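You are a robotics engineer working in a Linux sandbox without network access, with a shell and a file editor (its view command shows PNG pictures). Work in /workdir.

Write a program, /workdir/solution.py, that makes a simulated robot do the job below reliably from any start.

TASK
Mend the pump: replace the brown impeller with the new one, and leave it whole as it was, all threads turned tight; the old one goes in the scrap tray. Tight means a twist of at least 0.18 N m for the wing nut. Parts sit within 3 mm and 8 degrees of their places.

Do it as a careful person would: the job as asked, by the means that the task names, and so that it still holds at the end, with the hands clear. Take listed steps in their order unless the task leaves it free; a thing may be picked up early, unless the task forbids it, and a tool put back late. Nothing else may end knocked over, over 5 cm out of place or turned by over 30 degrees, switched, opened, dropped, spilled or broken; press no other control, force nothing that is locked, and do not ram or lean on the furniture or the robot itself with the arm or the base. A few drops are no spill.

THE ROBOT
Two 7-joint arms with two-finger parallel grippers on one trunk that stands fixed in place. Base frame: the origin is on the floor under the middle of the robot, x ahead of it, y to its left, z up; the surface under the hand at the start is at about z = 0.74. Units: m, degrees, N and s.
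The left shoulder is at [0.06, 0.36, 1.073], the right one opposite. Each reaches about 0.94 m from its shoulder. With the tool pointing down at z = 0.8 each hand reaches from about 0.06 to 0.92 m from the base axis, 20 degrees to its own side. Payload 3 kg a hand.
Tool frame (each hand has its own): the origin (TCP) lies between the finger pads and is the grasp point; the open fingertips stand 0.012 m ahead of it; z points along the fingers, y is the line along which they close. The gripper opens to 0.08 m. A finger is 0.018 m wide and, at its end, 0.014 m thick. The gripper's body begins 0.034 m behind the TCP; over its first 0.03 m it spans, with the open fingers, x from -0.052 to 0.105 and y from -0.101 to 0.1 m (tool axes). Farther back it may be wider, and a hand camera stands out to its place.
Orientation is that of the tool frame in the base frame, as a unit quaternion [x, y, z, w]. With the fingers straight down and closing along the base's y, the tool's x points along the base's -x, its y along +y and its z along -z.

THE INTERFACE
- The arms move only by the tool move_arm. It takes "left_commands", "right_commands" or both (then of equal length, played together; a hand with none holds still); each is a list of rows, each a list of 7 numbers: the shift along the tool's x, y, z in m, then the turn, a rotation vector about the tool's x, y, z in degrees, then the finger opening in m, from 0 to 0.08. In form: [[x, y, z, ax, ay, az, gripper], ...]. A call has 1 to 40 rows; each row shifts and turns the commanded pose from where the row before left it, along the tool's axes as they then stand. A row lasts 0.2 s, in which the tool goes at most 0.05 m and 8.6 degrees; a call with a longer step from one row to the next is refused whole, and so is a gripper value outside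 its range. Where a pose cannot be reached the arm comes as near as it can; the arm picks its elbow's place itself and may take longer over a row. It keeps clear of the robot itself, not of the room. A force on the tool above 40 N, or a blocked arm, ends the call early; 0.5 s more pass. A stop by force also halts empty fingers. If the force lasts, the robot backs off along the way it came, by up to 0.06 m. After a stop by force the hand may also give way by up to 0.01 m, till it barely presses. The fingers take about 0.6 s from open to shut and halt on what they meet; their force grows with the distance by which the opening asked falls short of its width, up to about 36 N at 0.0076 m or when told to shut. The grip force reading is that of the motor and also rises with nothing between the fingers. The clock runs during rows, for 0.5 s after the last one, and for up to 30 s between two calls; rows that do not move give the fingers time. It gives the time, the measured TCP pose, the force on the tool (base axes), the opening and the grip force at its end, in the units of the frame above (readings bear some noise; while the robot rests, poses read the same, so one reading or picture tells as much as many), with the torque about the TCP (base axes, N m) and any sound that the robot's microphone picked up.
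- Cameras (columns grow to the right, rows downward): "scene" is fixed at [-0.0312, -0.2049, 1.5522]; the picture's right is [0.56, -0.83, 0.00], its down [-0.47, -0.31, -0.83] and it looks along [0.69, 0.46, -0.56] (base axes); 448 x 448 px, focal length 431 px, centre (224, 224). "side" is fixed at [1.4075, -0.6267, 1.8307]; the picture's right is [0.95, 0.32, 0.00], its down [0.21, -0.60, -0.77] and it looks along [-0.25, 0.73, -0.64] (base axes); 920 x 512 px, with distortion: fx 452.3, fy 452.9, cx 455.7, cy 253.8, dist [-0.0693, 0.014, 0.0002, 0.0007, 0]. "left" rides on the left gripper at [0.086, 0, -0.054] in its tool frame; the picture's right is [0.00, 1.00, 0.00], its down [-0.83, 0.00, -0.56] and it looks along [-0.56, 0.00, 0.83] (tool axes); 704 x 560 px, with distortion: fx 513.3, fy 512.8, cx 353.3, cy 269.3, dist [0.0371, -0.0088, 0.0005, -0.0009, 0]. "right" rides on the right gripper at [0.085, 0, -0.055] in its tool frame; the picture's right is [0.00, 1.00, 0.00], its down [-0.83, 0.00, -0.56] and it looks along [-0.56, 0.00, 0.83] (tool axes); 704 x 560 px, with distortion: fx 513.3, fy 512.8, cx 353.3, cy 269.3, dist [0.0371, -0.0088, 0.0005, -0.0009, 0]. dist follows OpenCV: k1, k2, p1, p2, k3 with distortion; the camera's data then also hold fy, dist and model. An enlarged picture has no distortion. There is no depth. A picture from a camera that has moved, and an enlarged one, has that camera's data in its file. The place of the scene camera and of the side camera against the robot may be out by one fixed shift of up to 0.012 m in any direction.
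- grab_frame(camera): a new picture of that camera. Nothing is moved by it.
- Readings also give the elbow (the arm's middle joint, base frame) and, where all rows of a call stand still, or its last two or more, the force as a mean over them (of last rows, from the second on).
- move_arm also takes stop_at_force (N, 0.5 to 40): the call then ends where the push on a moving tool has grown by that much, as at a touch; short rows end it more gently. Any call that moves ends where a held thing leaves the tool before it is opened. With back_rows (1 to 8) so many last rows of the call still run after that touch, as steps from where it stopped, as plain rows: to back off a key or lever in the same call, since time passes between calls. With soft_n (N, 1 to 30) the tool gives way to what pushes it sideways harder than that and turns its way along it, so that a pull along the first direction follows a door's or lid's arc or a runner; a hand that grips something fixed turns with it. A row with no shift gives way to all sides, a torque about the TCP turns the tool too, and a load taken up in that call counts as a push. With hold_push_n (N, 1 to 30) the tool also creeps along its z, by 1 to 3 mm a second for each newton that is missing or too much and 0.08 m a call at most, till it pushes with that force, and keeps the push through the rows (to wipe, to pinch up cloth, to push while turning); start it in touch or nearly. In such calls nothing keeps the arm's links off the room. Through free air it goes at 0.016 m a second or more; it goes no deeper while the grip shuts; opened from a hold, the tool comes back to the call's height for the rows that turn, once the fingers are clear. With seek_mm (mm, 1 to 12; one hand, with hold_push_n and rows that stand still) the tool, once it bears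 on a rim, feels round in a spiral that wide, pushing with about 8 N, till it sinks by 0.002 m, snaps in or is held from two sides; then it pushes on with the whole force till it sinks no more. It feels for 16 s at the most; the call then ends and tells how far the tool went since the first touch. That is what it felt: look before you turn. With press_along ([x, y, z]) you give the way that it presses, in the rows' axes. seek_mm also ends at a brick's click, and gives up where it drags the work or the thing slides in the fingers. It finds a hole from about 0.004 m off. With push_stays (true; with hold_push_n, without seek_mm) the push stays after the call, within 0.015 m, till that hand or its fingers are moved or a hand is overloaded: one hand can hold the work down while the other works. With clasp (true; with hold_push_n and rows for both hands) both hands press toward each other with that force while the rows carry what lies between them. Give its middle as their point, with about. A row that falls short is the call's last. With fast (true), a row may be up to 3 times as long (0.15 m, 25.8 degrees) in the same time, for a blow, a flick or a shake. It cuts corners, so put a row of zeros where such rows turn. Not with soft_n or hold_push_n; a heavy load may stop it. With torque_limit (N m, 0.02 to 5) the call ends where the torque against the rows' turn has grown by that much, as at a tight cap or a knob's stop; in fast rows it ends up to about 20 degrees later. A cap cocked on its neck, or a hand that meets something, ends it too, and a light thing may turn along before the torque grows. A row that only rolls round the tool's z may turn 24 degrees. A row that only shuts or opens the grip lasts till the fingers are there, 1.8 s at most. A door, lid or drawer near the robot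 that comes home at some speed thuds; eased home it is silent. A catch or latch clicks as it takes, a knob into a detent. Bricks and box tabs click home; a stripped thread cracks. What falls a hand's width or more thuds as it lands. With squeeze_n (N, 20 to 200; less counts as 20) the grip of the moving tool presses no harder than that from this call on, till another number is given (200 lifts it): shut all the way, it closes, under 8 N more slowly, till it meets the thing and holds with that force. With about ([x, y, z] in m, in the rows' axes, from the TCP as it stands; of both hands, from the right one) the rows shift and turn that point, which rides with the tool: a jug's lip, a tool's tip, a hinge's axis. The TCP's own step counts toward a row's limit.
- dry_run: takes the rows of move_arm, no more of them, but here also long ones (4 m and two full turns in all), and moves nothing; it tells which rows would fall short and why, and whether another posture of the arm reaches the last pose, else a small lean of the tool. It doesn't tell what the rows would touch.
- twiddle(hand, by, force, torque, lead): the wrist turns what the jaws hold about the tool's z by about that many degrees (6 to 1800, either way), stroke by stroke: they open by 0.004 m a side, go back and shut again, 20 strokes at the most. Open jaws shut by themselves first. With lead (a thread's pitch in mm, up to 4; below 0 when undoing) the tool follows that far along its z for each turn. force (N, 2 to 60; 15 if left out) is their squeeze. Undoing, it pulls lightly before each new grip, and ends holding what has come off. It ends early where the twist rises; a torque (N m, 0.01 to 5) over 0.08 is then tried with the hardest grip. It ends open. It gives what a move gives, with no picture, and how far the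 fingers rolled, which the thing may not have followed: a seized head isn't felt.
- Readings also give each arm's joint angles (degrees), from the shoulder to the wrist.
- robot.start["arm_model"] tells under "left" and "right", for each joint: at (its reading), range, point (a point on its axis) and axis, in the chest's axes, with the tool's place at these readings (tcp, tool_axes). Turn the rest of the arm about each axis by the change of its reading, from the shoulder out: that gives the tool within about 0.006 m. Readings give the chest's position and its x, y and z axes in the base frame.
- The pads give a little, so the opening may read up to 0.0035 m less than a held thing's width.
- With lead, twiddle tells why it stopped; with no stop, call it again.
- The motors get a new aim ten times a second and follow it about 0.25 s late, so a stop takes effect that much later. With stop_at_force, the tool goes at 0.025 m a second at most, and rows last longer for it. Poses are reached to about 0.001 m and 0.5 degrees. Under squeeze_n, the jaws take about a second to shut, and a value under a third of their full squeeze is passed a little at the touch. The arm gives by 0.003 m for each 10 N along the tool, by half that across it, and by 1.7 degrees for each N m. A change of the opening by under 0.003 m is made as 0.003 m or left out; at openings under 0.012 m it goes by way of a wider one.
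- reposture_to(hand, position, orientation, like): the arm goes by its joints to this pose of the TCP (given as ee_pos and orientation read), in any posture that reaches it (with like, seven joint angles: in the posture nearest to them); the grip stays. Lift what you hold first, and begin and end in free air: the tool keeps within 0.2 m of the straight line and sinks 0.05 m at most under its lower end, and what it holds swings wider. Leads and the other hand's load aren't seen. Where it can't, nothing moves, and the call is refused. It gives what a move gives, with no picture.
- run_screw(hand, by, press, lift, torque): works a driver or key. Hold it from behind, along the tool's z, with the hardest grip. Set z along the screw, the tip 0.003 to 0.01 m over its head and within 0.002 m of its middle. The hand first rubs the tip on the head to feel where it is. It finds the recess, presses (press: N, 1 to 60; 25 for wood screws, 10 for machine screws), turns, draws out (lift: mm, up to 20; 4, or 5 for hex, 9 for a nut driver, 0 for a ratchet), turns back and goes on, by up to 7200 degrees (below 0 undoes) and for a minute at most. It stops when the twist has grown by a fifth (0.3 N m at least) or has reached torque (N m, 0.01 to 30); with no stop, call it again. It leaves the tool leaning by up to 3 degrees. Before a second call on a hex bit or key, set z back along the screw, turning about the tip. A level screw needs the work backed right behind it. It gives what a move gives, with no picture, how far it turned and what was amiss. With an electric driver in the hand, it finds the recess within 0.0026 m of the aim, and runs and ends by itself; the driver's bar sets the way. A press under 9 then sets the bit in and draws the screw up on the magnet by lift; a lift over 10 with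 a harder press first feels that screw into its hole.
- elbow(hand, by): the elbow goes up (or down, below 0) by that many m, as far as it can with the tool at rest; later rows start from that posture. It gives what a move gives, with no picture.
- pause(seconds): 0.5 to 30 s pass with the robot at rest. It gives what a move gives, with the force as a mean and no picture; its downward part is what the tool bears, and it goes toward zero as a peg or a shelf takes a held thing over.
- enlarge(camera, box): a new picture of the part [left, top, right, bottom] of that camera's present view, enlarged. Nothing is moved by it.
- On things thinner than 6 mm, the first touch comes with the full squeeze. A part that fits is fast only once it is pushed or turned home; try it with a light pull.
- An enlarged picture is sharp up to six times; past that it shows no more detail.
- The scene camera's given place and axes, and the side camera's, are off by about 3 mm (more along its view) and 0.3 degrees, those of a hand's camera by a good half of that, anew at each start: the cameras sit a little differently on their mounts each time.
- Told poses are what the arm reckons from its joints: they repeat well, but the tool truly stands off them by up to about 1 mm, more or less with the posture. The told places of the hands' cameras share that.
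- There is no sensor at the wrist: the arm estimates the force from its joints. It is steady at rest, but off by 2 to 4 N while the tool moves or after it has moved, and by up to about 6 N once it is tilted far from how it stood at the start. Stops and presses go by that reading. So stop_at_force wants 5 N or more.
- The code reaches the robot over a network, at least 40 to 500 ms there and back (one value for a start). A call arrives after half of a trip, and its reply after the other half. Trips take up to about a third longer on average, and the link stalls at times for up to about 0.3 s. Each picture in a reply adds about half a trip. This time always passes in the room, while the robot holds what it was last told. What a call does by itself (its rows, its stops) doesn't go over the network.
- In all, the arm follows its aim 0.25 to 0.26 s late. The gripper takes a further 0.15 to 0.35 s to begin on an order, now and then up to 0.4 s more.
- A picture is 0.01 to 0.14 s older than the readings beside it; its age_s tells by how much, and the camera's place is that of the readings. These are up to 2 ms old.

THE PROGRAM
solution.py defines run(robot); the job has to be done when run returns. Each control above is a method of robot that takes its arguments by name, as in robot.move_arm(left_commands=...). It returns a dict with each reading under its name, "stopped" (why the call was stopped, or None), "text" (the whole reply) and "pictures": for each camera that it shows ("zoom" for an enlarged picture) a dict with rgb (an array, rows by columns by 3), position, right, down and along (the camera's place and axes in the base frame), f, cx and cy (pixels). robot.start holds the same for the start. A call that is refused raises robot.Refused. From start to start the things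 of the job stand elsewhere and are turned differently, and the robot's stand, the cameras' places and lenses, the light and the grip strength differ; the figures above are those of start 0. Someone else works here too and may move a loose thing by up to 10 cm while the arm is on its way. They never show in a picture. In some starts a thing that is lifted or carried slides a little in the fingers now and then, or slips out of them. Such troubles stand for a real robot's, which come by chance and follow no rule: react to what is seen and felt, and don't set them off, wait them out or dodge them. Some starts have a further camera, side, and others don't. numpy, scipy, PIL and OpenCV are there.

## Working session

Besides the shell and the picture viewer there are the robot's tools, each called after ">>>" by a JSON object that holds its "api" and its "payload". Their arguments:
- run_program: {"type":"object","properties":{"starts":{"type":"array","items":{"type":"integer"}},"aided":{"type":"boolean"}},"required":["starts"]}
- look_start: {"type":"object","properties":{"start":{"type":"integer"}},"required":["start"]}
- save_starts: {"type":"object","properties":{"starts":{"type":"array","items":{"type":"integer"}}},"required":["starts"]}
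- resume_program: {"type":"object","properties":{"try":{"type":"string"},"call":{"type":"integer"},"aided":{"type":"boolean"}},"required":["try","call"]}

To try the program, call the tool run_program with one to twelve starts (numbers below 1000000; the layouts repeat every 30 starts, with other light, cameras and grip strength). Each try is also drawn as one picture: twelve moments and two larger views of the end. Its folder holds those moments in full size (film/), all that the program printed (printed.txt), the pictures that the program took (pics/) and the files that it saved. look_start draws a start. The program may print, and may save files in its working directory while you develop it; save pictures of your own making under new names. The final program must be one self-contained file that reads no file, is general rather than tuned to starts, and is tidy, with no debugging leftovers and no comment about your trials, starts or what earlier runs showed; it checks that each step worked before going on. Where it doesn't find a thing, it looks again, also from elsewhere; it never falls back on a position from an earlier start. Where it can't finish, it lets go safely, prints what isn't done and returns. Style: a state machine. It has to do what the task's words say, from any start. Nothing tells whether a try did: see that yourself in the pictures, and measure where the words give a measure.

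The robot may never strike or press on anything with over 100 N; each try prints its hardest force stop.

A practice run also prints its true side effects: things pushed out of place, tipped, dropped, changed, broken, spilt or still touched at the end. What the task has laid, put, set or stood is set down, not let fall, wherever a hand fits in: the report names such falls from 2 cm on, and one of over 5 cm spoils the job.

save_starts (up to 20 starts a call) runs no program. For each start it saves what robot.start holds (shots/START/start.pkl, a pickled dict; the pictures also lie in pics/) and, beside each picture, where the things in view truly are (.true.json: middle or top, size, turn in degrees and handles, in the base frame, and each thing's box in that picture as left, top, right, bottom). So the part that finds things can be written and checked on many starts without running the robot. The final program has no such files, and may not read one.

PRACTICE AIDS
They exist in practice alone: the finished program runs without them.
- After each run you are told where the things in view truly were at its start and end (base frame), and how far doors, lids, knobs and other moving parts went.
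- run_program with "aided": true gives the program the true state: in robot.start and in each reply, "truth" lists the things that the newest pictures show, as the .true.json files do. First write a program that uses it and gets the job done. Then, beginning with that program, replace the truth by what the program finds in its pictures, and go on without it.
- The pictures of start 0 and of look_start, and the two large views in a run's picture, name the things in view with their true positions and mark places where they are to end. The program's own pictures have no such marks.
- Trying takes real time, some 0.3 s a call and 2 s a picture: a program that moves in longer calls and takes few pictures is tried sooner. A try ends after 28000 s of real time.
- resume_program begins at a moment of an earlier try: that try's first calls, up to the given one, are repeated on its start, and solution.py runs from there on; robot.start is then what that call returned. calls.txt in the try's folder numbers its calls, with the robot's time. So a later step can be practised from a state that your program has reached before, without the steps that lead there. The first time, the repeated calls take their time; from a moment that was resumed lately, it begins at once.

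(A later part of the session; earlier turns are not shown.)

View /workdir/tmp/m.png

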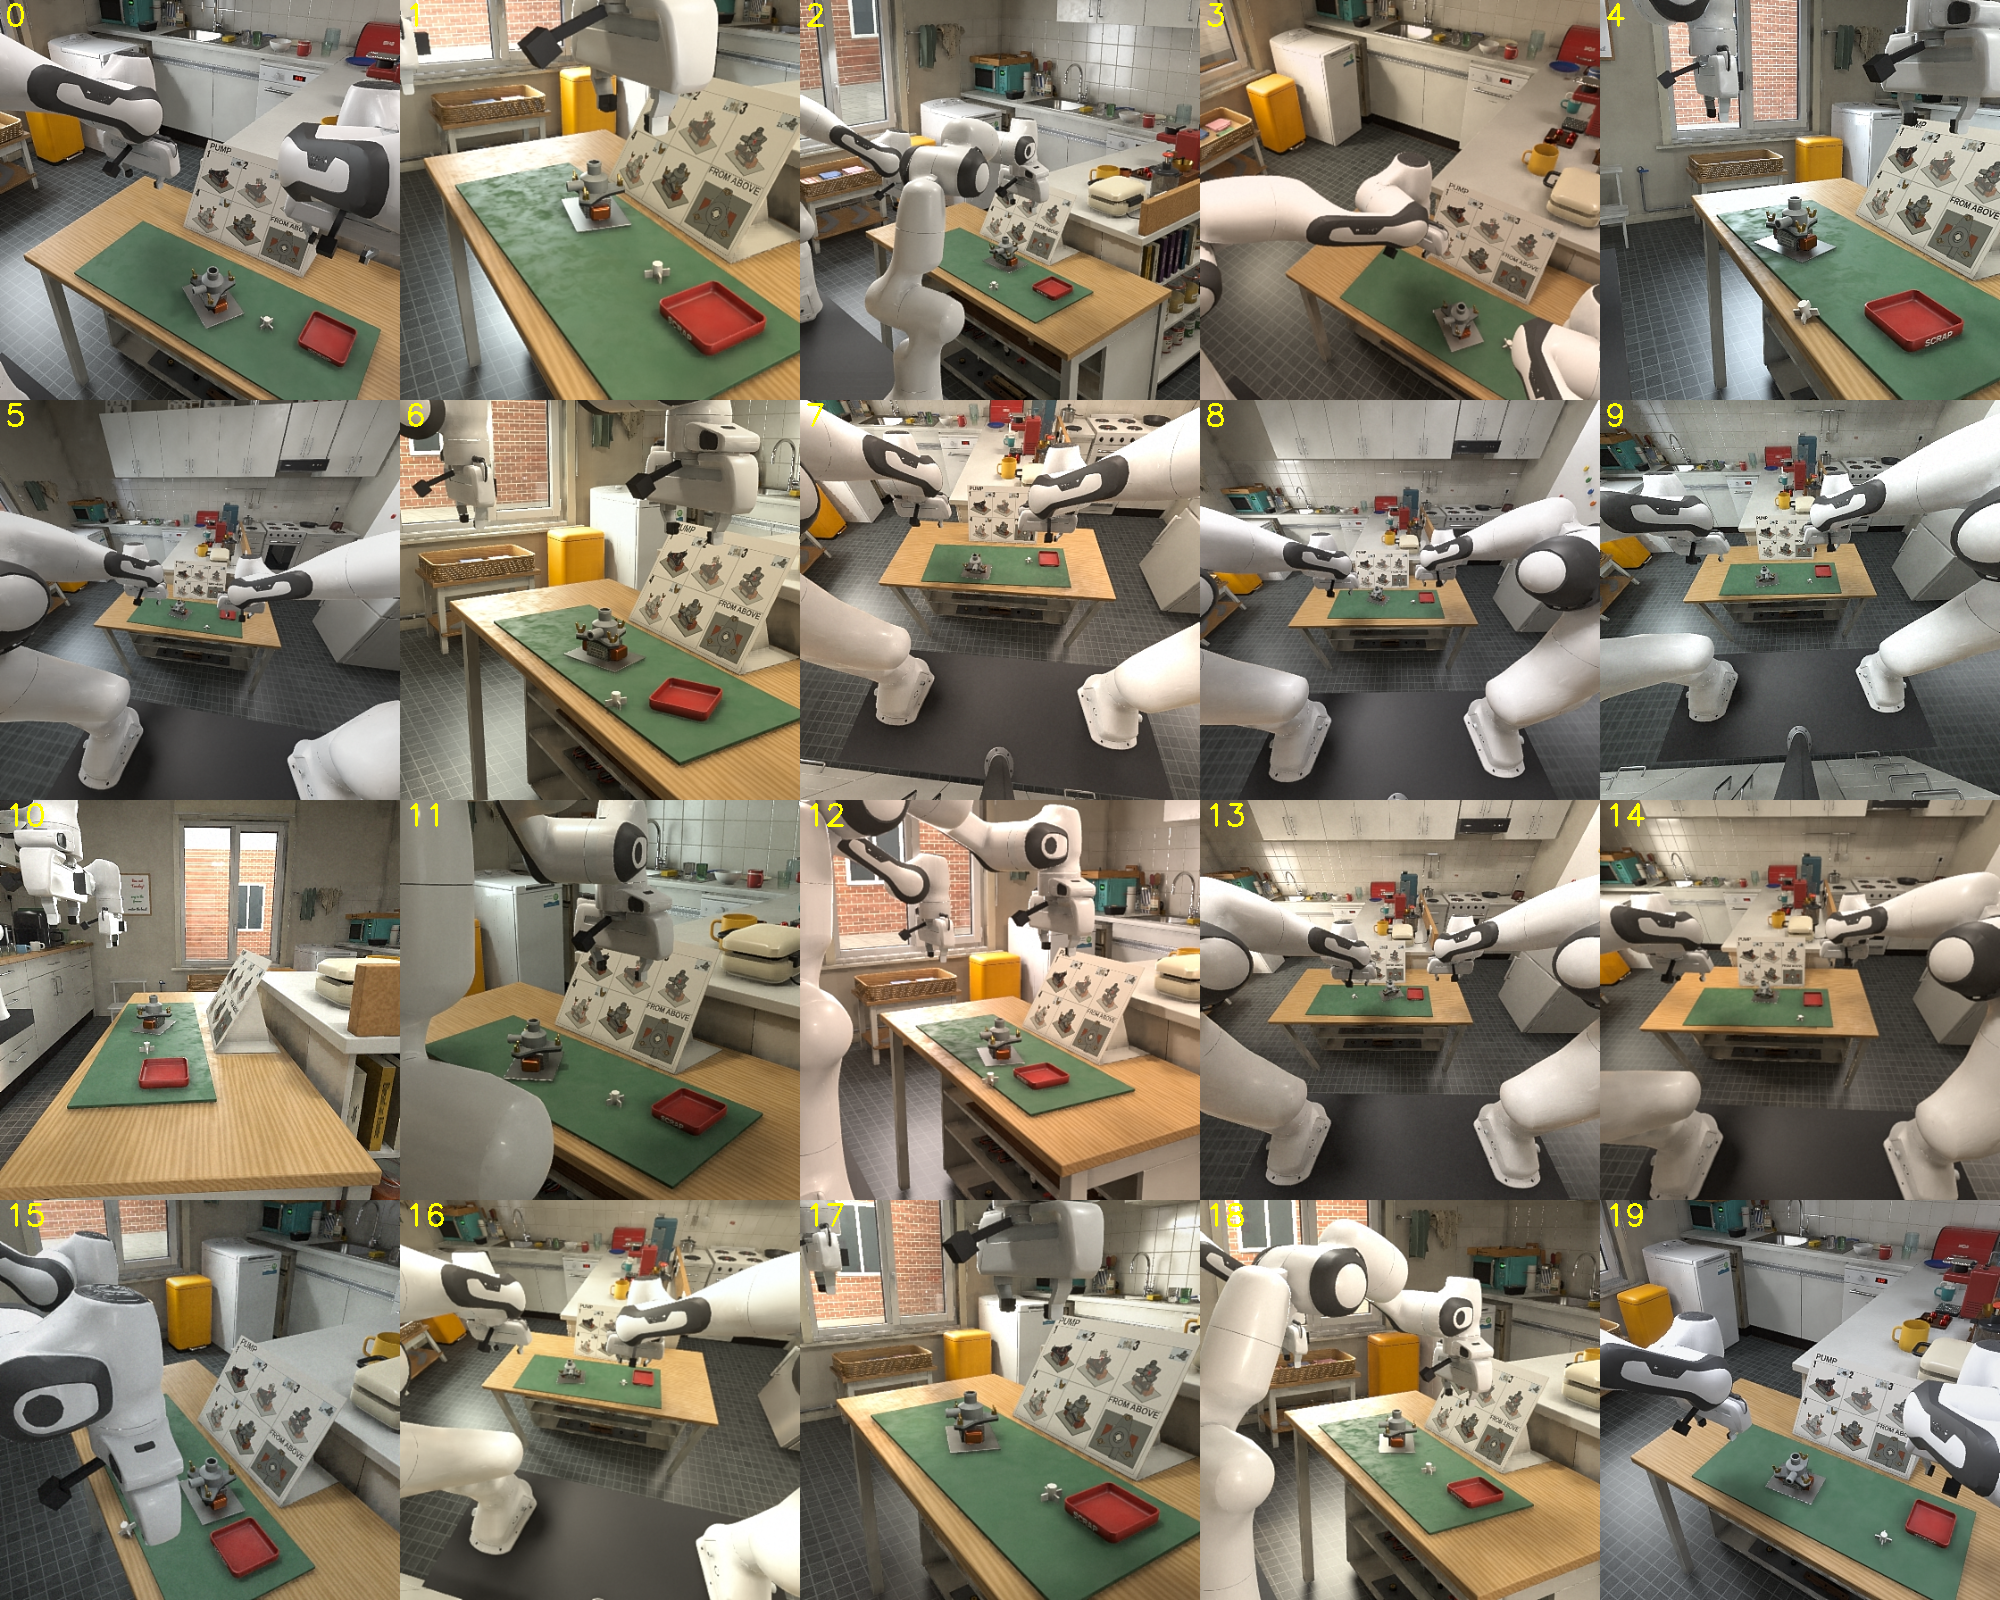

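```bash
cd /workdir; cat > lib0.py <<'EOF'
import numpy as np, cv2, json
from scipy.spatial.transform import Rotation as Rot

def down(yaw, pitch=0):
    return (Rot.from_euler('z', yaw, degrees=True) * Rot.from_quat([0,1,0,0]) * Rot.from_euler('y',pitch,degrees=True)).as_matrix()

class Arm:
    def __init__(s, robot, hand):
        s.r=robot; s.h=hand; s.last=robot.start; s.g=s.last[hand+'_width']
        s.sync()
    def sync(s):
        s.p=np.array(s.last[s.h+'_ee_pos']); s.R=Rot.from_quat(s.last[s.h+'_orientation']).as_matrix()
    def rows(s,p,R,g,step=0.04,ang=8):
        d=np.array(p)-s.p; rv=Rot.from_matrix(s.R.T@R).as_rotvec()
        n=max(1,int(np.ceil(max(np.linalg.norm(d)/step, np.degrees(np.linalg.norm(rv))/ang))))
        out=[]; Rc=s.R.copy()
        for i in range(n):
            out.append([*map(float,Rc.T@d/n), *map(float,np.degrees(rv)/n), float(g)])
            Rc=Rc@Rot.from_rotvec(rv/n).as_matrix()
        return out
    def go(s,p,R=None,g=None,step=0.04,**kw):
        if R is None: R=s.R
        if g is not None: s.g=g
        rows=s.rows(p,R,s.g,step)
        s.last=s.r.move_arm(**{s.h+'_commands':rows},**kw); s.sync()
        return s.last
    def call(s,name,**kw):
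        s.last=getattr(s.r,name)(**kw); 
        if s.h+'_ee_pos' in s.last: s.sync()
        return s.last
def save(name,pic):
    cv2.imwrite(name+'.png',pic['rgb'][:,:,::-1])
    json.dump({k:(v.tolist() if hasattr(v,'tolist') else v) for k,v in pic.items() if k!='rgb'},open(name+'.json','w'))
EOF
cat lib0.py > solution.py; cat >> solution.py <<'EOF'
def run(robot):
    print(robot.start['truth'])
    L=Arm(robot,'left')
    r=robot.move_arm(right_commands=[[0,-0.04,0,0,0,0,0.08]]*6)
    print(r['text']); print(r.keys(), r['pictures'].keys())
    r=L.go([0.60,0.205,1.02],down(0,-30))
    print(r['text']); print(r['pictures'].keys())
    save('a',robot.grab_frame(camera='left')['pictures']['left'])
    for i,b in enumerate([[80,60,360,290],[350,60,630,290],[80,250,360,480],[350,250,630,480]]):
        r=robot.enlarge(camera='left',box=b); save('z%d'%i,r['pictures']['zoom'])
    print(r['text'])
    for i,yaw in enumerate([0,-60,60,120]):
        r=L.go([0.566,0.159,0.92],down(yaw)); print(r['text'])
        save('p%d'%i,robot.grab_frame(camera='left')['pictures']['left'])
        r=robot.enlarge(camera='left',box=[180,80,520,400]); save('pz%d'%i,r['pictures']['zoom'])
    r=L.go([0.572,0.008,0.92],down(0))
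    r=L.go([0.572,0.008,0.83],down(0))
    save('i',robot.grab_frame(camera='left')['pictures']['left'])
    r=robot.enlarge(camera='left',box=[250,170,450,370]); save('iz',r['pictures']['zoom'])
EOF
```

```text
(no output)
```

>>> {"api": "run_program", "payload": {"starts": [0], "aided": true}}

```text
start 0: the program ran to its end; ended at 20 s after 23 calls; force stops 0; side effects: none; picture: runs/002_start0/film.png
truly, at the start (base frame, m): drain pump motor middle [0.566, 0.159, 0.784], turned -121.0 degrees; impeller middle [0.572, 0.008, 0.762], turned 160.0 degrees; pump housing middle [0.566, 0.159, 0.832], turned -121.0 degrees; wing nut middle [0.609, 0.133, 0.817], turned -121.0 degrees; wing nut middle [0.562, 0.215, 0.817], turned -121.0 degrees; wing nut middle [0.515, 0.137, 0.817], turned -121.0 degrees; scrap tray top [0.612, -0.132, 0.754], turned -91.0 degrees; scrap tray middle [0.612, -0.132, 0.761], turned -91.0 degrees; green parts board middle [0.575, 0.159, 0.745], turned -91.0 degrees; drain pump leaflet middle [0.878, 0.205, 0.873], turned -90.0 degrees
truly, at the end (base frame, m): drain pump motor middle [0.566, 0.159, 0.784], turned -121.0 degrees; impeller middle [0.572, 0.008, 0.762], turned 160.0 degrees; pump housing middle [0.566, 0.159, 0.832], turned -121.0 degrees; wing nut middle [0.609, 0.133, 0.817], turned -121.0 degrees; wing nut middle [0.562, 0.215, 0.817], turned -121.0 degrees; wing nut middle [0.515, 0.137, 0.817], turned -121.0 degrees; scrap tray top [0.612, -0.132, 0.754], turned -91.0 degrees; scrap tray middle [0.612, -0.132, 0.761], turned -91.0 degrees; green parts board middle [0.575, 0.159, 0.745], turned -91.0 degrees; drain pump leaflet middle [0.878, 0.205, 0.873], turned -90.0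 degrees
 [270.0, -100.0]
chest position: [-0.0002, 0.0001, 1.073]
chest axes: [[1.0, 0.0, 0.0], [0.0, 1.0, 0.0], [0.0, 0.0, 1.0]]
time: 8.0
left_ee_pos: [0.566, 0.1593, 0.9204]
left_orientation: [0.501, 0.865, 0.002, 0.002]
left_contact_force: [-1.8, 1.6, -0.9]
left_wrist_torque: [0.01, -0.3, -0.07]
left_width: 0.0799
left_grasp_force: 0.1
left_joint angles: [-2.0, 12.6, 23.7, 128.0, -8.1, 40.5, -32.8]
left_elbow: [0.2039, 0.332, 1.3649]
right_ee_pos: [0.5241, -0.3534, 1.1033]
right_orientation: [0.001, 1.0, 0.0, 0.0]
right_contact_force: [0.2, -0.1, -1.8]
right_wrist_torque: [0.09, 0.02, 0.08]
right_width: 0.0799
right_grasp_force: 0.1
right_joint angles: [10.8, -15.9, -9.3, 130.9, -2.8, 64.8, 3.2]
right_elbow: [0.0539, -0.3751, 1.3988]
left joints allow a turn about the tool's z of: [210.0, -160.0]
chest position: [-0.0003, 0.0001, 1.073]
chest axes: [[1.0, 0.0, 0.0001], [0.0, 1.0, 0.0], [-0.0001, 0.0, 1.0]]
time: 12.1
left_ee_pos: [0.5659, 0.1594, 0.9203]
left_orientation: [-0.502, 0.865, -0.002, 0.001]
left_contact_force: [-0.3, 1.0, -0.2]
left_wrist_torque: [-0.1, -0.18, -0.08]
left_width: 0.0799
left_grasp_force: 0.0
left_joint angles: [11.8, 11.7, 9.8, 128.1, -3.1, 40.1, 84.1]
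left_elbow: [0.1981, 0.3171, 1.3662]
right_ee_pos: [0.5242, -0.3534, 1.1032]
right_orientation: [0.001, 1.0, 0.0, 0.0]
right_contact_force: [-0.2, 0.2, -1.9]
right_wrist_torque: [-0.01, 0.05, 0.01]
right_width: 0.0799
right_grasp_force: 0.1
right_joint angles: [10.8, -15.9, -9.3, 130.9, -2.8, 64.8, 3.2]
right_elbow: [0.0539, -0.3751, 1.3988]
left joints allow a turn about the tool's z of: [330.0, -40.0]
chest position: [-0.0002, 0.0001, 1.073]
chest axes: [[1.0, 0.0, 0.0], [0.0, 1.0, 0.0], [0.0, 0.0, 1.0]]
time: 14.8
left_ee_pos: [0.5659, 0.1576, 0.9211]
left_orientation: [0.865, -0.502, -0.001, 0.0]
left_contact_force: [0.2, 0.3, -0.1]
left_wrist_torque: [0.09, 0.03, 0.04]
left_width: 0.0799
left_grasp_force: 0.0
left_joint angles: [84.6, 26.3, -64.1, 126.1, 33.0, 46.9, 118.8]
left_elbow: [0.15, 0.1949, 1.3401]
right_ee_pos: [0.5242, -0.3541, 1.1031]
right_orientation: [0.001, 1.0, 0.0, 0.0]
right_contact_force: [0.2, 0.0, -1.1]
right_wrist_torque: [0.18, 0.08, 0.09]
right_width: 0.0799
right_grasp_force: 0.0
right_joint angles: [10.8, -15.9, -9.3, 130.9, -2.8, 64.8, 3.1]
right_elbow: [0.0539, -0.3751, 1.3988]
left joints allow a turn about the tool's z of: [350.0, -10.0]
chest position: [-0.0003, -0.0002, 1.073]
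chest axes: [[1.0, 0.0, 0.0], [0.0, 1.0, 0.0002], [0.0, -0.0002, 1.0]]
```

```bash
cd /workdir; ls -R runs/002_start0; cat runs/002_start0/calls.txt; head -c 5000 runs/002_start0/printed.txt
```

```text
runs/002_start0:
a.json
a.png
calls.txt
film
film.png
i.json
i.png
iz.json
iz.png
p0.json
p0.png
p1.json
p1.png
p2.json
p2.png
p3.json
p3.png
pics
printed.txt
pz0.json
pz0.png
pz1.json
pz1.png
pz2.json
pz2.png
pz3.json
pz3.png
solution.py
z0.json
z0.png
z1.json
z1.png
z2.json
z2.png
z3.json
z3.png

runs/002_start0/film:
00_0s.png
01_0s.png
02_5s.png
03_5s.png
04_5s.png
05_12s.png
06_12s.png
07_19s.png
08_19s.png
09_19s.png
10_20s.png
11_20s.png

runs/002_start0/pics:
000_left.json
000_left.png
000_right.json
000_right.png
000_scene.json
000_scene.png
000_side.json
000_side.png
003_left.json
003_left.png
004_zoom.json
004_zoom.png
005_zoom.json
005_zoom.png
006_zoom.json
006_zoom.png
007_zoom.json
007_zoom.png
010_left.json
010_left.png
011_zoom.json
011_zoom.png
013_left.json
013_left.png
014_zoom.json
014_zoom.png
017_left.json
017_left.png
018_zoom.json
018_zoom.png
020_left.json
020_left.png
021_zoom.json
021_zoom.png
025_left.json
025_left.png
026_zoom.json
026_zoom.png
1 1.8 s move_arm
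2 3.4 s move_arm
3 3.5 s grab_frame
4 3.6 s enlarge
5 3.8 s enlarge
6 3.9 s enlarge
7 4.0 s enlarge
8 5.5 s move_arm
9 5.6 s grab_frame
10 5.7 s enlarge
11 8.0 s move_arm
12 8.0 s grab_frame
13 8.2 s enlarge
14 12.1 s move_arm
15 12.1 s grab_frame
16 12.3 s enlarge
17 14.8 s move_arm
18 14.9 s grab_frame
19 15.1 s enlarge
20 18.7 s move_arm
21 19.9 s move_arm
22 20.0 s grab_frame
23 20.1 s enlarge
[{'name': 'drain pump motor', 'centre': [0.566, 0.159, 0.784], 'size': [0.15, 0.118, 0.069], 'yaw': -121.0, 'tilt': 0, 'foot_top_z': [0.75, 0.819]}, {'name': 'impeller', 'centre': [0.572, 0.008, 0.762], 'size': [0.042, 0.042, 0.025], 'yaw': 160.0, 'tilt': 0, 'foot_top_z': [0.75, 0.775]}, {'name': 'pump housing', 'centre': [0.566, 0.159, 0.832], 'size': [0.112, 0.121, 0.061], 'yaw': -121.0, 'tilt': 0, 'foot_top_z': [0.802, 0.863]}, {'name': 'wing nut', 'centre': [0.609, 0.133, 0.817], 'size': [0.029, 0.014, 0.021], 'yaw': -121.0, 'tilt': 0, 'foot_top_z': [0.807, 0.828]}, {'name': 'wing nut', 'centre': [0.562, 0.215, 0.817], 'size': [0.029, 0.014, 0.021], 'yaw': -121.0, 'tilt': 0, 'foot_top_z': [0.807, 0.828]}, {'name': 'wing nut', 'centre': [0.515, 0.137, 0.817], 'size': [0.029, 0.014, 0.021], 'yaw': -121.0, 'tilt': 0, 'foot_top_z': [0.807, 0.828]}, {'name': 'scrap tray', 'top': [0.612, -0.132, 0.754], 'size': [0.1, 0.1], 'yaw': -91.0}, {'name': 'scrap tray', 'centre': [0.612, -0.132, 0.761], 'size': [0.11, 0.11, 0.022], 'yaw': -91.0, 'tilt': 0, 'foot_top_z': [0.75, 0.772]}, {'name': 'green parts board', 'centre': [0.575, 0.159, 0.745], 'size': [0.78, 0.3, 0.01], 'yaw': -91.0, 'tilt': 0, 'foot_top_z': [0.74, 0.75]}, {'name': 'drain pump leaflet', 'centre': [0.878, 0.205, 0.873], 'size': [0.42, 0.193, 0.265], 'yaw': -90.0, 'tilt': 0, 'foot_top_z': [0.74, 1.005]}]
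time: 1.8
left_ee_pos: [0.5451, 0.3512, 1.0768]
left_orientation: [0.0, 1.0, 0.0, 0.0]
left_contact_force: [-0.7, 1.4, -0.7]
left_wrist_torque: [-0.19, -0.12, 0.0]
left_width: 0.0799
left_grasp_force: 0.2
left_joint angles: [0.3, -10.8, 0.7, 130.0, 0.2, 60.8, 0.9]
left_elbow: [0.0819, 0.3591, 1.399]
right_ee_pos: [0.524, -0.3538, 1.1032]
right_orientation: [0.0, 1.0, 0.002, 0.0]
right_contact_force: [0.0, 1.6, -0.3]
right_wrist_torque: [-0.1, 0.1, -0.04]
right_width: 0.0799
right_grasp_force: 0.0
right_joint angles: [10.8, -16.0, -9.4, 131.0, -2.6, 64.8, 2.9]
right_elbow: [0.0539, -0.3751, 1.3988]
right joints allow a turn about the tool's z of: [120.0, -220.0]
chest position: [-0.0003, 0.0003, 1.073]
chest axes: [[1.0, 0.0, 0.0001], [0.0, 1.0, -0.0002], [-0.0001, 0.0002, 1.0]]
dict_keys(['stopped', 'text', 'time', 'left_ee_pos', 'left_orientation', 'left_contact_force', 'left_wrist_torque', 'left_width', 'left_grasp_force', 'left_joint angles', 'left_elbow', 'right_ee_pos', 'right_orientation', 'right_contact_force', 'right_wrist_torque', 'right_width', 'right_grasp_force', 'right_joint angles', 'right_elbow', "right joints allow a turn about the tool's z of", 'chest position', 'chest axes', 'truth', 'pictures']) dict_keys([])
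time: 3.4
left_ee_pos: [0.5993, 0.2055, 1.0205]
left_orientation: [0.001, 0.966, 0.001, 0.259]
left_contact_force: [0.4, 1.6, 0.2]
left_wrist_torque: [-0.08, 0.0, -0.23]
left_width: 0.0799
left_grasp_force: 0.0
left_joint angles: [0.7, -2.5, 13.9, 139.8, -26.9, 15.1, 39.0]
left_elbow: [0.1259, 0.3389, 1.392]
right_ee_pos: [0.5239, -0.3534, 1.1034]
right_orientation: [0.001, 1.0, 0.0, 0.0]
right_contact_force: [0.2, 0.5, -0.9]
right_wrist_torque: [0.06, 0.1, -0.12]
right_width: 0.0799
right_grasp_force: 0.0
right_joint angles: [10.8, -15.9, -9.3, 131.0, -2.8, 64.8, 3.2]
right_elbow: [0.0539, -0.3751, 1.3988]
left joints allow a turn about the tool's z of: [250.0, -80.0]
chest position: [-0.0004, 0.0001, 1.073]
chest axes: [[1.0, 0.0, 0.0002], [0.0, 1.0, 0.0], [-0.0002, 0.0, 1.0]]
dict_keys([])
2.46 times; it has an f, cx and cy of its own
time: 5.5
left_ee_pos: [0.5667, 0.1582, 0.9191]
left_orientation: [-0.002, 1.0, -0.001, -0.003]
left_contact_force: [-0.6, 0.7, -0.1]
left_wrist_torque: [0.03, -0.36, -0.07]
left_width: 0.0799
left_grasp_force: 0.1
left_joint angles: [4.3, 12.6, 17.4, 127.4, -5.4, 41.0, 25.6]
left_elbow: [0.2028, 0.3242, 1.3641]
right_ee_pos: [0.5242, -0.3533, 1.1034]
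right_orientation: [0.001, 1.0, 0.0, 0.0]
right_contact_force: [0.8, -0.2, -1.4]
right_wrist_torque: [0.22, 0.23, -0.03]
right_width: 0.0799
right_grasp_force: 0.0
right_joint angles: [10.8, -16.0, -9.3, 131.0, -2.8, 64.8, 3.2]
right_elbow: [0.0539, -0.3751, 1.3988]
left joints allow a turn about the tool's z of: [270.0, -100.0]
chest position: [-0.0002, 0.0001, 1.073]
chest axes: [[1.0, 0.0, 0.0], [0.0, 1.0, 0.0], [0.0, 0.0, 1.0]]
time: 8.0
left_ee_pos: [0.566, 0.1593, 0.9204]
left_orientation: [0.501, 0.865, 0.002, 0.002]
left_contact_force: [-1.8, 1.6, -0.9]
left_wrist_torque: [0.01, -0.3, -0.07]
left_width: 0.0799
left_grasp_force: 0.1
left_joint angles: [-2.0, 12.6, 23.7, 128.0, -8.1, 40.5, -32.8]
left_elbow: [0.2039, 0.332, 1.3649]
right_ee_pos: [0.5241, -0.3534, 1.1033]
right_orientation: [0.001, 1.0, 0.0, 0.0]
right_contact_force: [0.2, -0.1, -1.8]
right_wrist_torque: [0.09, 0.02, 0.08]
right_width: 0.0799
right_grasp_force: 0.1
right_joint angles: [10.8, -15.9, -9.3, 130.9, -2.8, 64.8, 3.2]
right_elbow: [0.0539, -0.3751, 1.3988]
left joints allow a turn about the tool's z of: [210.0, -160.0]
chest position: [-0.0003, 0.0001, 1.073]
chest
```

```bash
cd /workdir/runs/002_start0; python3 -c "
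import cv2,numpy as np
for n in ['a','z0','pz0','iz']: print(cv2.imread(n+'.png').shape)
r=lambda n:cv2.rotate(cv2.imread(n+'.png'),cv2.ROTATE_180)
cv2.imwrite('../../tmp/a.png',r('a'))
cv2.imwrite('../../tmp/m.png',np.vstack([np.hstack([r('z3'),r('z2')]),np.hstack([r('z1'),r('z0')])]))
r=lambda n:cv2.imread(n+'.png')
cv2.imwrite('../../tmp/m2.png',np.vstack([np.hstack([r('pz0'),r('pz1')]),np.hstack([r('pz2'),r('pz3')])]))
"; cat pz0.json
```

```text
(560, 704, 3)
(563, 704, 3)
(563, 704, 3)
(563, 704, 3)
{"position": [0.4813, 0.158, 0.9748], "right": [-0.0011, 1.0, -0.0011], "down": [0.8301, 0.0016, 0.5577], "along": [0.5577, -0.0003, -0.8301], "f": 905.8, "cx": 357.4, "cy": 332.9, "age_s": 0.028}
```

View /workdir/tmp/a.png

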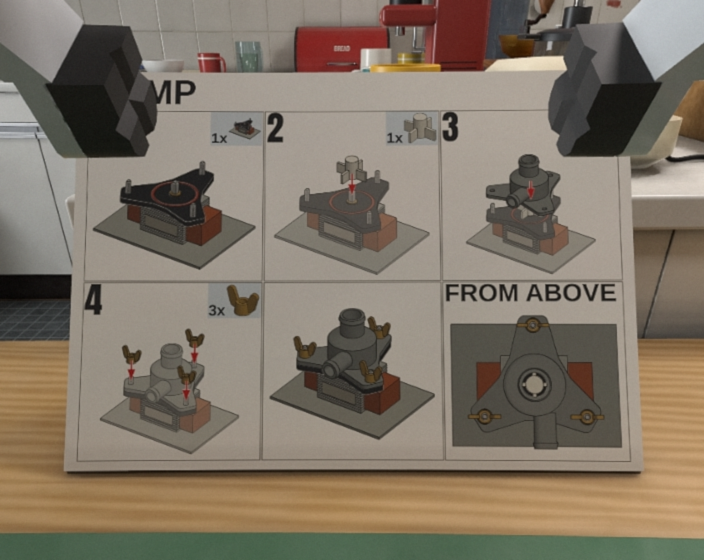

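View /workdir/tmp/m.png

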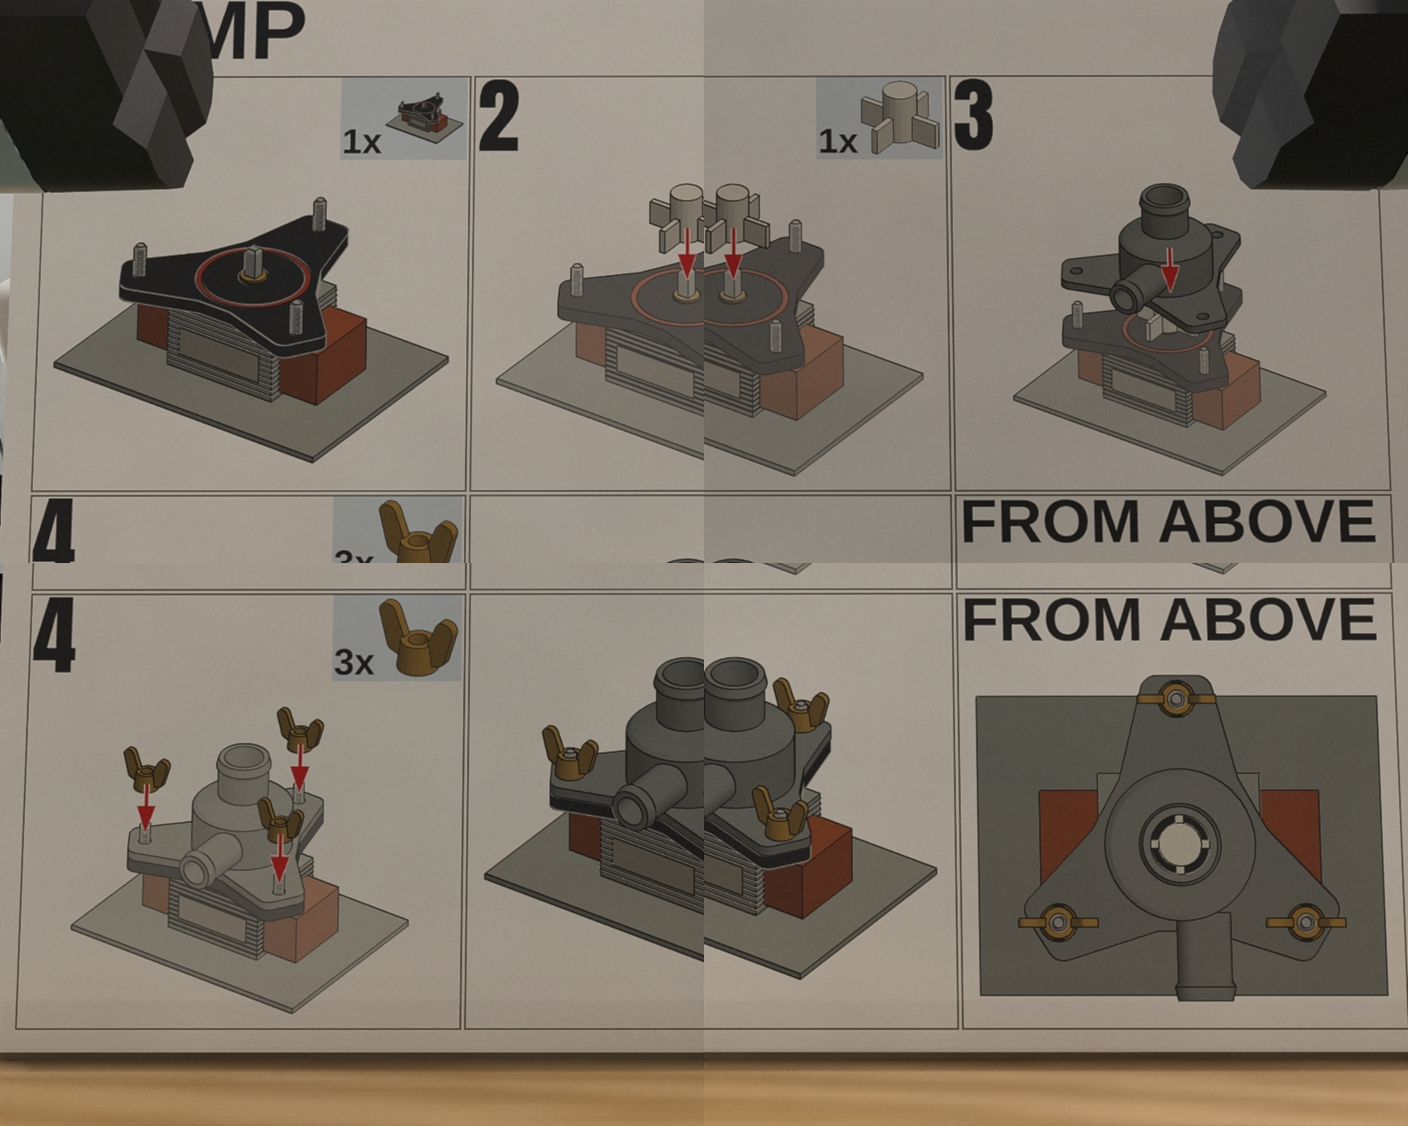

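View /workdir/tmp/m2.png

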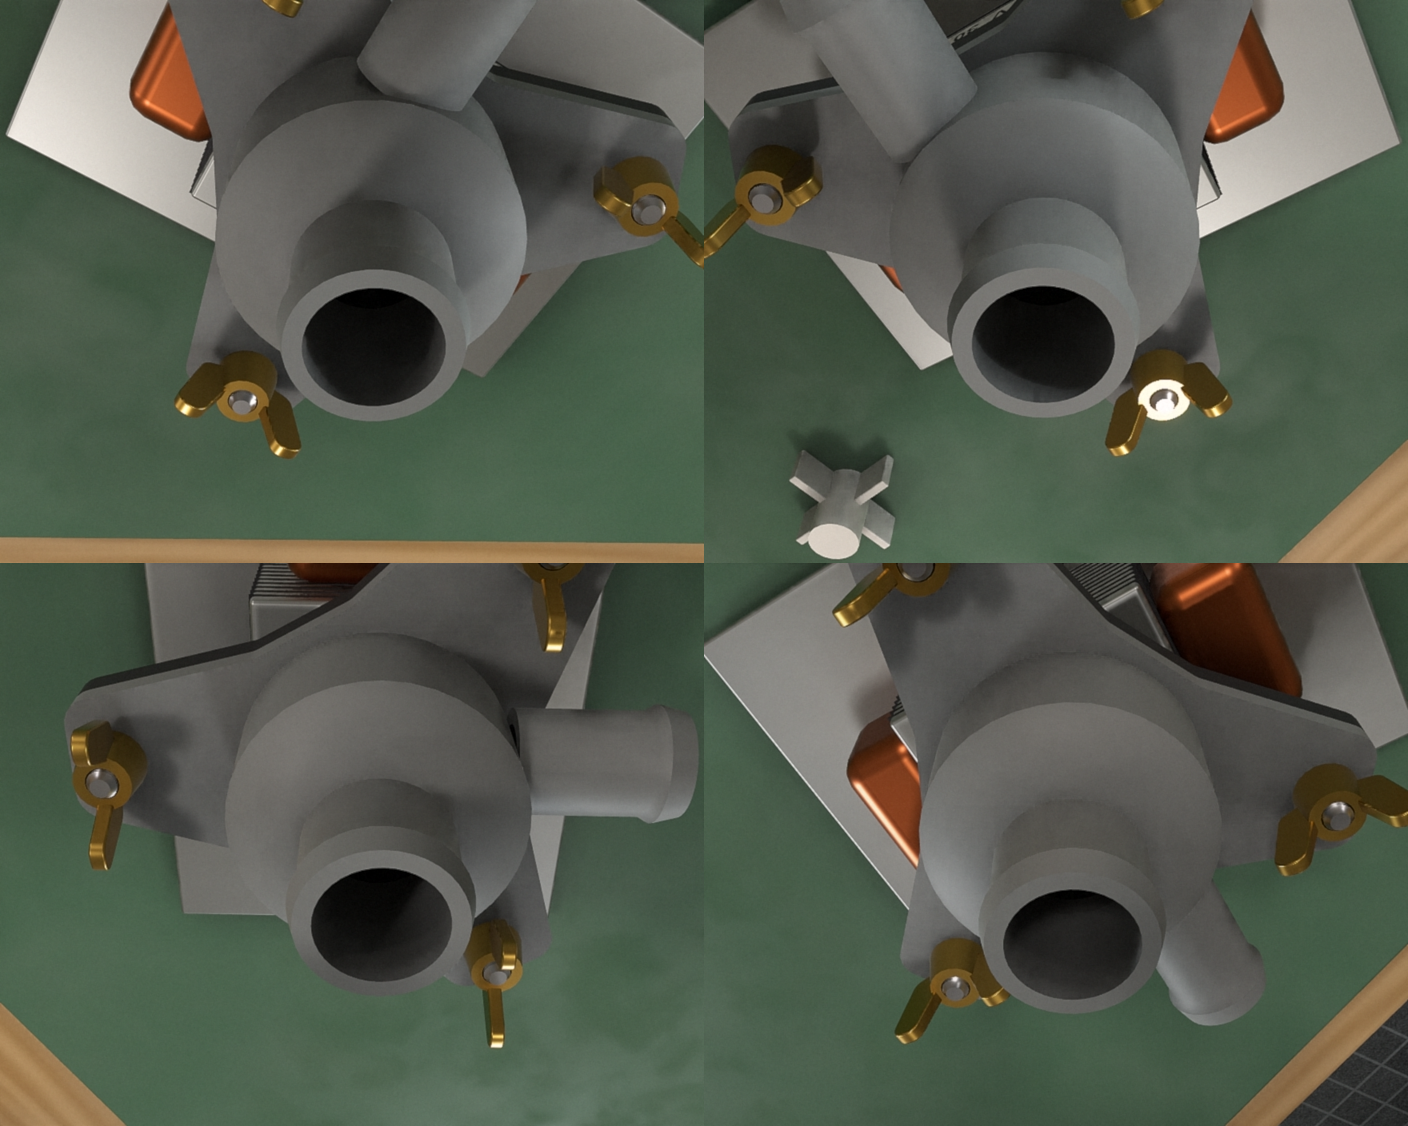

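View /workdir/runs/002_start0/iz.png

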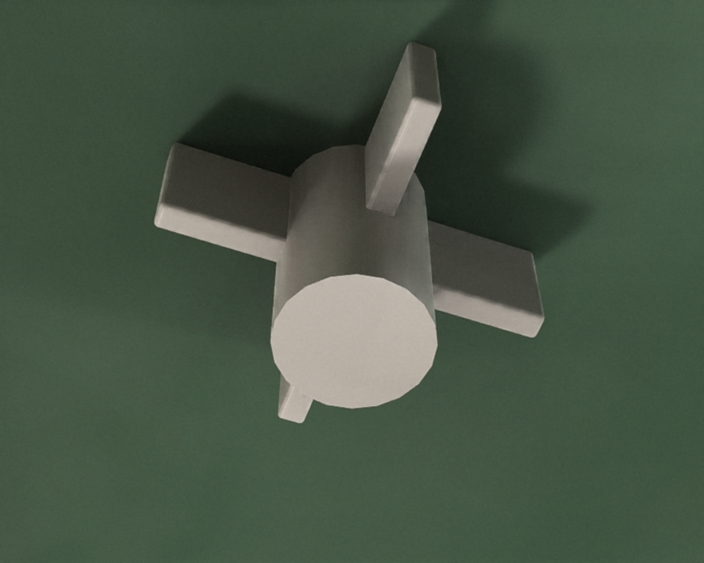

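```bash
cd /workdir; grep -h -o '"name": "impeller"[^}]*' shots/4/pics/000_scene.true.json shots/15/pics/000_scene.true.json; cat >> lib0.py <<'EOF'
def brief(r,h='left',tag=''):
    R=Rot.from_quat(r[h+'_orientation']).as_matrix()
    yaw=np.degrees(np.arctan2(-R[1,0],-R[0,0]))
    print(tag,'t',r['time'],'p',r[h+'_ee_pos'],'yaw %.1f'%yaw,'F',r[h+'_contact_force'],'T',r[h+'_wrist_torque'],'w',r[h+'_width'],'g',r[h+'_grasp_force'],'j7',r[h+'_joint angles'][6],'stop',r['stopped'])
    known=('time','left_','right_','chest','left joints','right joints')
    for l in r['text'].split('\n'):
        if not l.startswith(known): print('    >>',l)
def tr(r,*names):
    for t in r.get('truth',[]):
        if 'centre' in t and any(n in t['name'] for n in names): print('      ',t['name'],t['centre'],t['yaw'],t['tilt'],t['foot_top_z'])
def snap(robot,name,cam='left',box=None):
    if box is None:
        r=robot.grab_frame(camera=cam); save(name,r['pictures'][cam])
    else:
        r=robot.enlarge(camera=cam,box=box); save(name,r['pictures']['zoom'])
    return r
def spin(A,deg,dz=0,step=20,**kw):
    n=int(np.ceil(abs(deg)/step))
    return A.call('move_arm',**{A.h+'_commands':[[0,0,dz/n,0,0,deg/n,A.g]]*n},**kw)
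def grip(A,g,n=4,**kw):
    A.g=g
    return A.call('move_arm',**{A.h+'_commands':[[0,0,0,0,0,0,g]]*n},**kw)
EOF
cat lib0.py > solution.py; cat >> solution.py <<'EOF'
def run(robot):
    L=Arm(robot,'left')
    r=robot.move_arm(right_commands=[[0,-0.04,0,0,0,0,0.08]]*6)
    n=np.array([0.515,0.137])
    L.go([*n,0.92],down(0),g=0.016)
    r=L.go([*n,0.92],down(-121),g=0.016); brief(r)
    r=L.go([*n,0.86],down(-121)); brief(r)
    snap(robot,'a')
    r=L.go([*n,0.831],down(-121),stop_at_force=8); brief(r)
    snap(robot,'b')
    r=grip(L,0); brief(r)
    r=snap(robot,'c'); tr(r,'nut','motor')
    for i in range(6):
        r=spin(L,-30,0,step=10); brief(r)
    r=snap(robot,'d'); tr(r,'nut','motor')
    for k in range(4):
        grip(L,0.016)
        L.go([*n,0.85+0.001*k],down(59)); spin(L,180); L.go([*n,0.85+0.001*k],down(-121))
        r=L.go([*n,0.831+0.0005*(k+1)],down(-121),stop_at_force=8); brief(r)
        r=grip(L,0); brief(r)
        r=spin(L,-180,-0.0005); brief(r)
        r=snap(robot,'e%d'%k); tr(r,'nut','motor')
EOF
```

```text
"name": "impeller", "centre": [0.429, 0.065, 0.757], "size": [0.042, 0.042, 0.025], "yaw": 49.0, "tilt": 21, "foot_top_z": [0.735, 0.779], "box": [216, 336, 246, 364]
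"name": "impeller", "centre": [0.533, -0.093, 0.759], "size": [0.042, 0.042, 0.025], "yaw": 0.0, "tilt": 19, "foot_top_z": [0.74, 0.777], "box": [132, 359, 153, 378]
```

>>> {"api": "run_program", "payload": {"starts": [0], "aided": true}}

```text
start 0: the program ran to its end; ended at 66 s after 48 calls; force stops 0; side effects: pump wing nut3 is still touched; picture: runs/003_start0/film.png
truly, at the start (base frame, m): drain pump motor middle [0.566, 0.159, 0.784], turned -121.0 degrees; impeller middle [0.572, 0.008, 0.762], turned 160.0 degrees; pump housing middle [0.566, 0.159, 0.832], turned -121.0 degrees; wing nut middle [0.609, 0.133, 0.817], turned -121.0 degrees; wing nut middle [0.562, 0.215, 0.817], turned -121.0 degrees; wing nut middle [0.515, 0.137, 0.817], turned -121.0 degrees; scrap tray top [0.612, -0.132, 0.754], turned -91.0 degrees; scrap tray middle [0.612, -0.132, 0.761], turned -91.0 degrees; green parts board middle [0.575, 0.159, 0.745], turned -91.0 degrees; drain pump leaflet middle [0.878, 0.205, 0.873], turned -90.0 degrees
truly, at the end (base frame, m): drain pump motor middle [0.566, 0.159, 0.784], turned -121.0 degrees; impeller middle [0.572, 0.008, 0.762], turned 160.0 degrees; pump housing middle [0.566, 0.159, 0.832], turned -121.0 degrees; wing nut middle [0.609, 0.133, 0.817], turned -121.0 degrees; wing nut middle [0.562, 0.215, 0.817], turned -121.0 degrees; wing nut middle [0.515, 0.137, 0.82], turned 59.0 degrees; scrap tray top [0.612, -0.132, 0.754], turned -91.0 degrees; green parts board middle [0.575, 0.159, 0.745], turned -91.0 degrees; scrap tray middle [0.612, -0.132, 0.761], turned -91.0 degrees; drain pump leaflet middle [0.878, 0.205, 0.873], turned -90.0 degrees
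.818] 59.0 0 [0.807, 0.828]
 t 27.1 p [0.5153, 0.1367, 0.8315] yaw -121.0 F [-2.5, 0.0, 1.1] T [-0.05, -0.27, 0.1] w 0.0165 g 0.0 j7 -86.7 stop None
 t 28.9 p [0.5148, 0.1371, 0.8314] yaw -120.9 F [-4.1, 1.0, 1.0] T [-0.01, -0.17, 0.08] w 0.0027 g 36.0 j7 -86.6 stop None
 t 31.3 p [0.5143, 0.136, 0.8318] yaw 59.2 F [-4.3, 0.3, 1.2] T [-0.14, -0.06, -0.06] w 0.0027 g 35.8 j7 76.9 stop None
       drain pump motor [0.566, 0.159, 0.784] -121.0 0 [0.75, 0.819]
       wing nut [0.609, 0.133, 0.817] -121.0 0 [0.807, 0.828]
       wing nut [0.562, 0.215, 0.817] -121.0 0 [0.807, 0.828]
       wing nut [0.515, 0.136, 0.818] -121.0 0 [0.808, 0.829]
 t 38.8 p [0.5151, 0.1377, 0.8317] yaw -121.1 F [-1.1, 2.3, -0.8] T [-0.24, -0.2, 0.04] w 0.0155 g 0.0 j7 -90.0 stop None
 t 40.5 p [0.5149, 0.1375, 0.8316] yaw -121.1 F [-1.5, 2.5, -0.5] T [-0.22, -0.27, 0.0] w 0.0025 g 35.8 j7 -89.9 stop None
 t 42.9 p [0.514, 0.1356, 0.832] yaw 59.1 F [-6.5, 0.5, 0.1] T [-0.07, -0.12, -0.29] w 0.0025 g 35.7 j7 74.3 stop None
       drain pump motor [0.566, 0.159, 0.784] -121.0 0 [0.75, 0.819]
       wing nut [0.609, 0.133, 0.817] -121.0 0 [0.807, 0.828]
       wing nut [0.562, 0.215, 0.817] -121.0 0 [0.807, 0.828]
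       wing nut [0.515, 0.137, 0.819] 59.0 0 [0.808, 0.829]
 t 50.4 p [0.5151, 0.1368, 0.8331] yaw -120.7 F [-0.2, 0.9, -1.1] T [-0.05, -0.18, 0.0] w 0.0165 g 0.1 j7 -92.6 stop None
 t 52.0 p [0.5149, 0.1369, 0.8331] yaw -120.7 F [-0.7, 1.1, -1.1] T [-0.06, -0.2, -0.01] w 0.0027 g 35.9 j7 -92.6 stop None
 t 54.4 p [0.5143, 0.1367, 0.8335] yaw 59.7 F [-2.9, 0.2, 0.5] T [-0.02, 0.06, -0.11] w 0.0027 g 35.8 j7 72.4 stop None
       drain pump motor [0.566, 0.159, 0.784] -121.0 0 [0.75, 0.819]
       wing nut [0.609, 0.133, 0.817] -121.0 0 [0.807, 0.828]
       wing nut [0.562, 0.215, 0.817] -121.0 0 [0.807, 0.828]
       wing nut [0.515, 0.137, 0.819] -120.0 0 [0.809, 0.83]
 t 61.7 p [0.5149, 0.1368, 0.833] yaw -120.8 F [0.1, 2.3, -1.5] T [-0.26, -0.08, 0.04] w 0.0155 g 0.1 j7 -94.1 stop None
 t 63.5 p [0.5149, 0.137, 0.8329] yaw -120.7 F [0.0, 2.6, -1.5] T [-0.18, 0.01, 0.05] w 0.0027 g 35.9 j7 -94.1 stop None
 t 65.8 p [0.5145, 0.1364, 0.8334] yaw 59.4 F [-5.3, -2.0, -0.1] T [-0.02, -0.44, -0.13] w 0.0027 g 36.1 j7 68.5 stop None
       drain pump motor [0.566, 0.159, 0.784] -121.0 0 [0.75, 0.819]
       wing nut [0.609, 0.133, 0.817] -121.0 0 [0.807, 0.828]
       wing nut [0.562, 0.215, 0.817] -121.0 0 [0.807, 0.828]
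       wing nut [0.515, 0.137, 0.82] 59.0 0 [0.809, 0.83]
```

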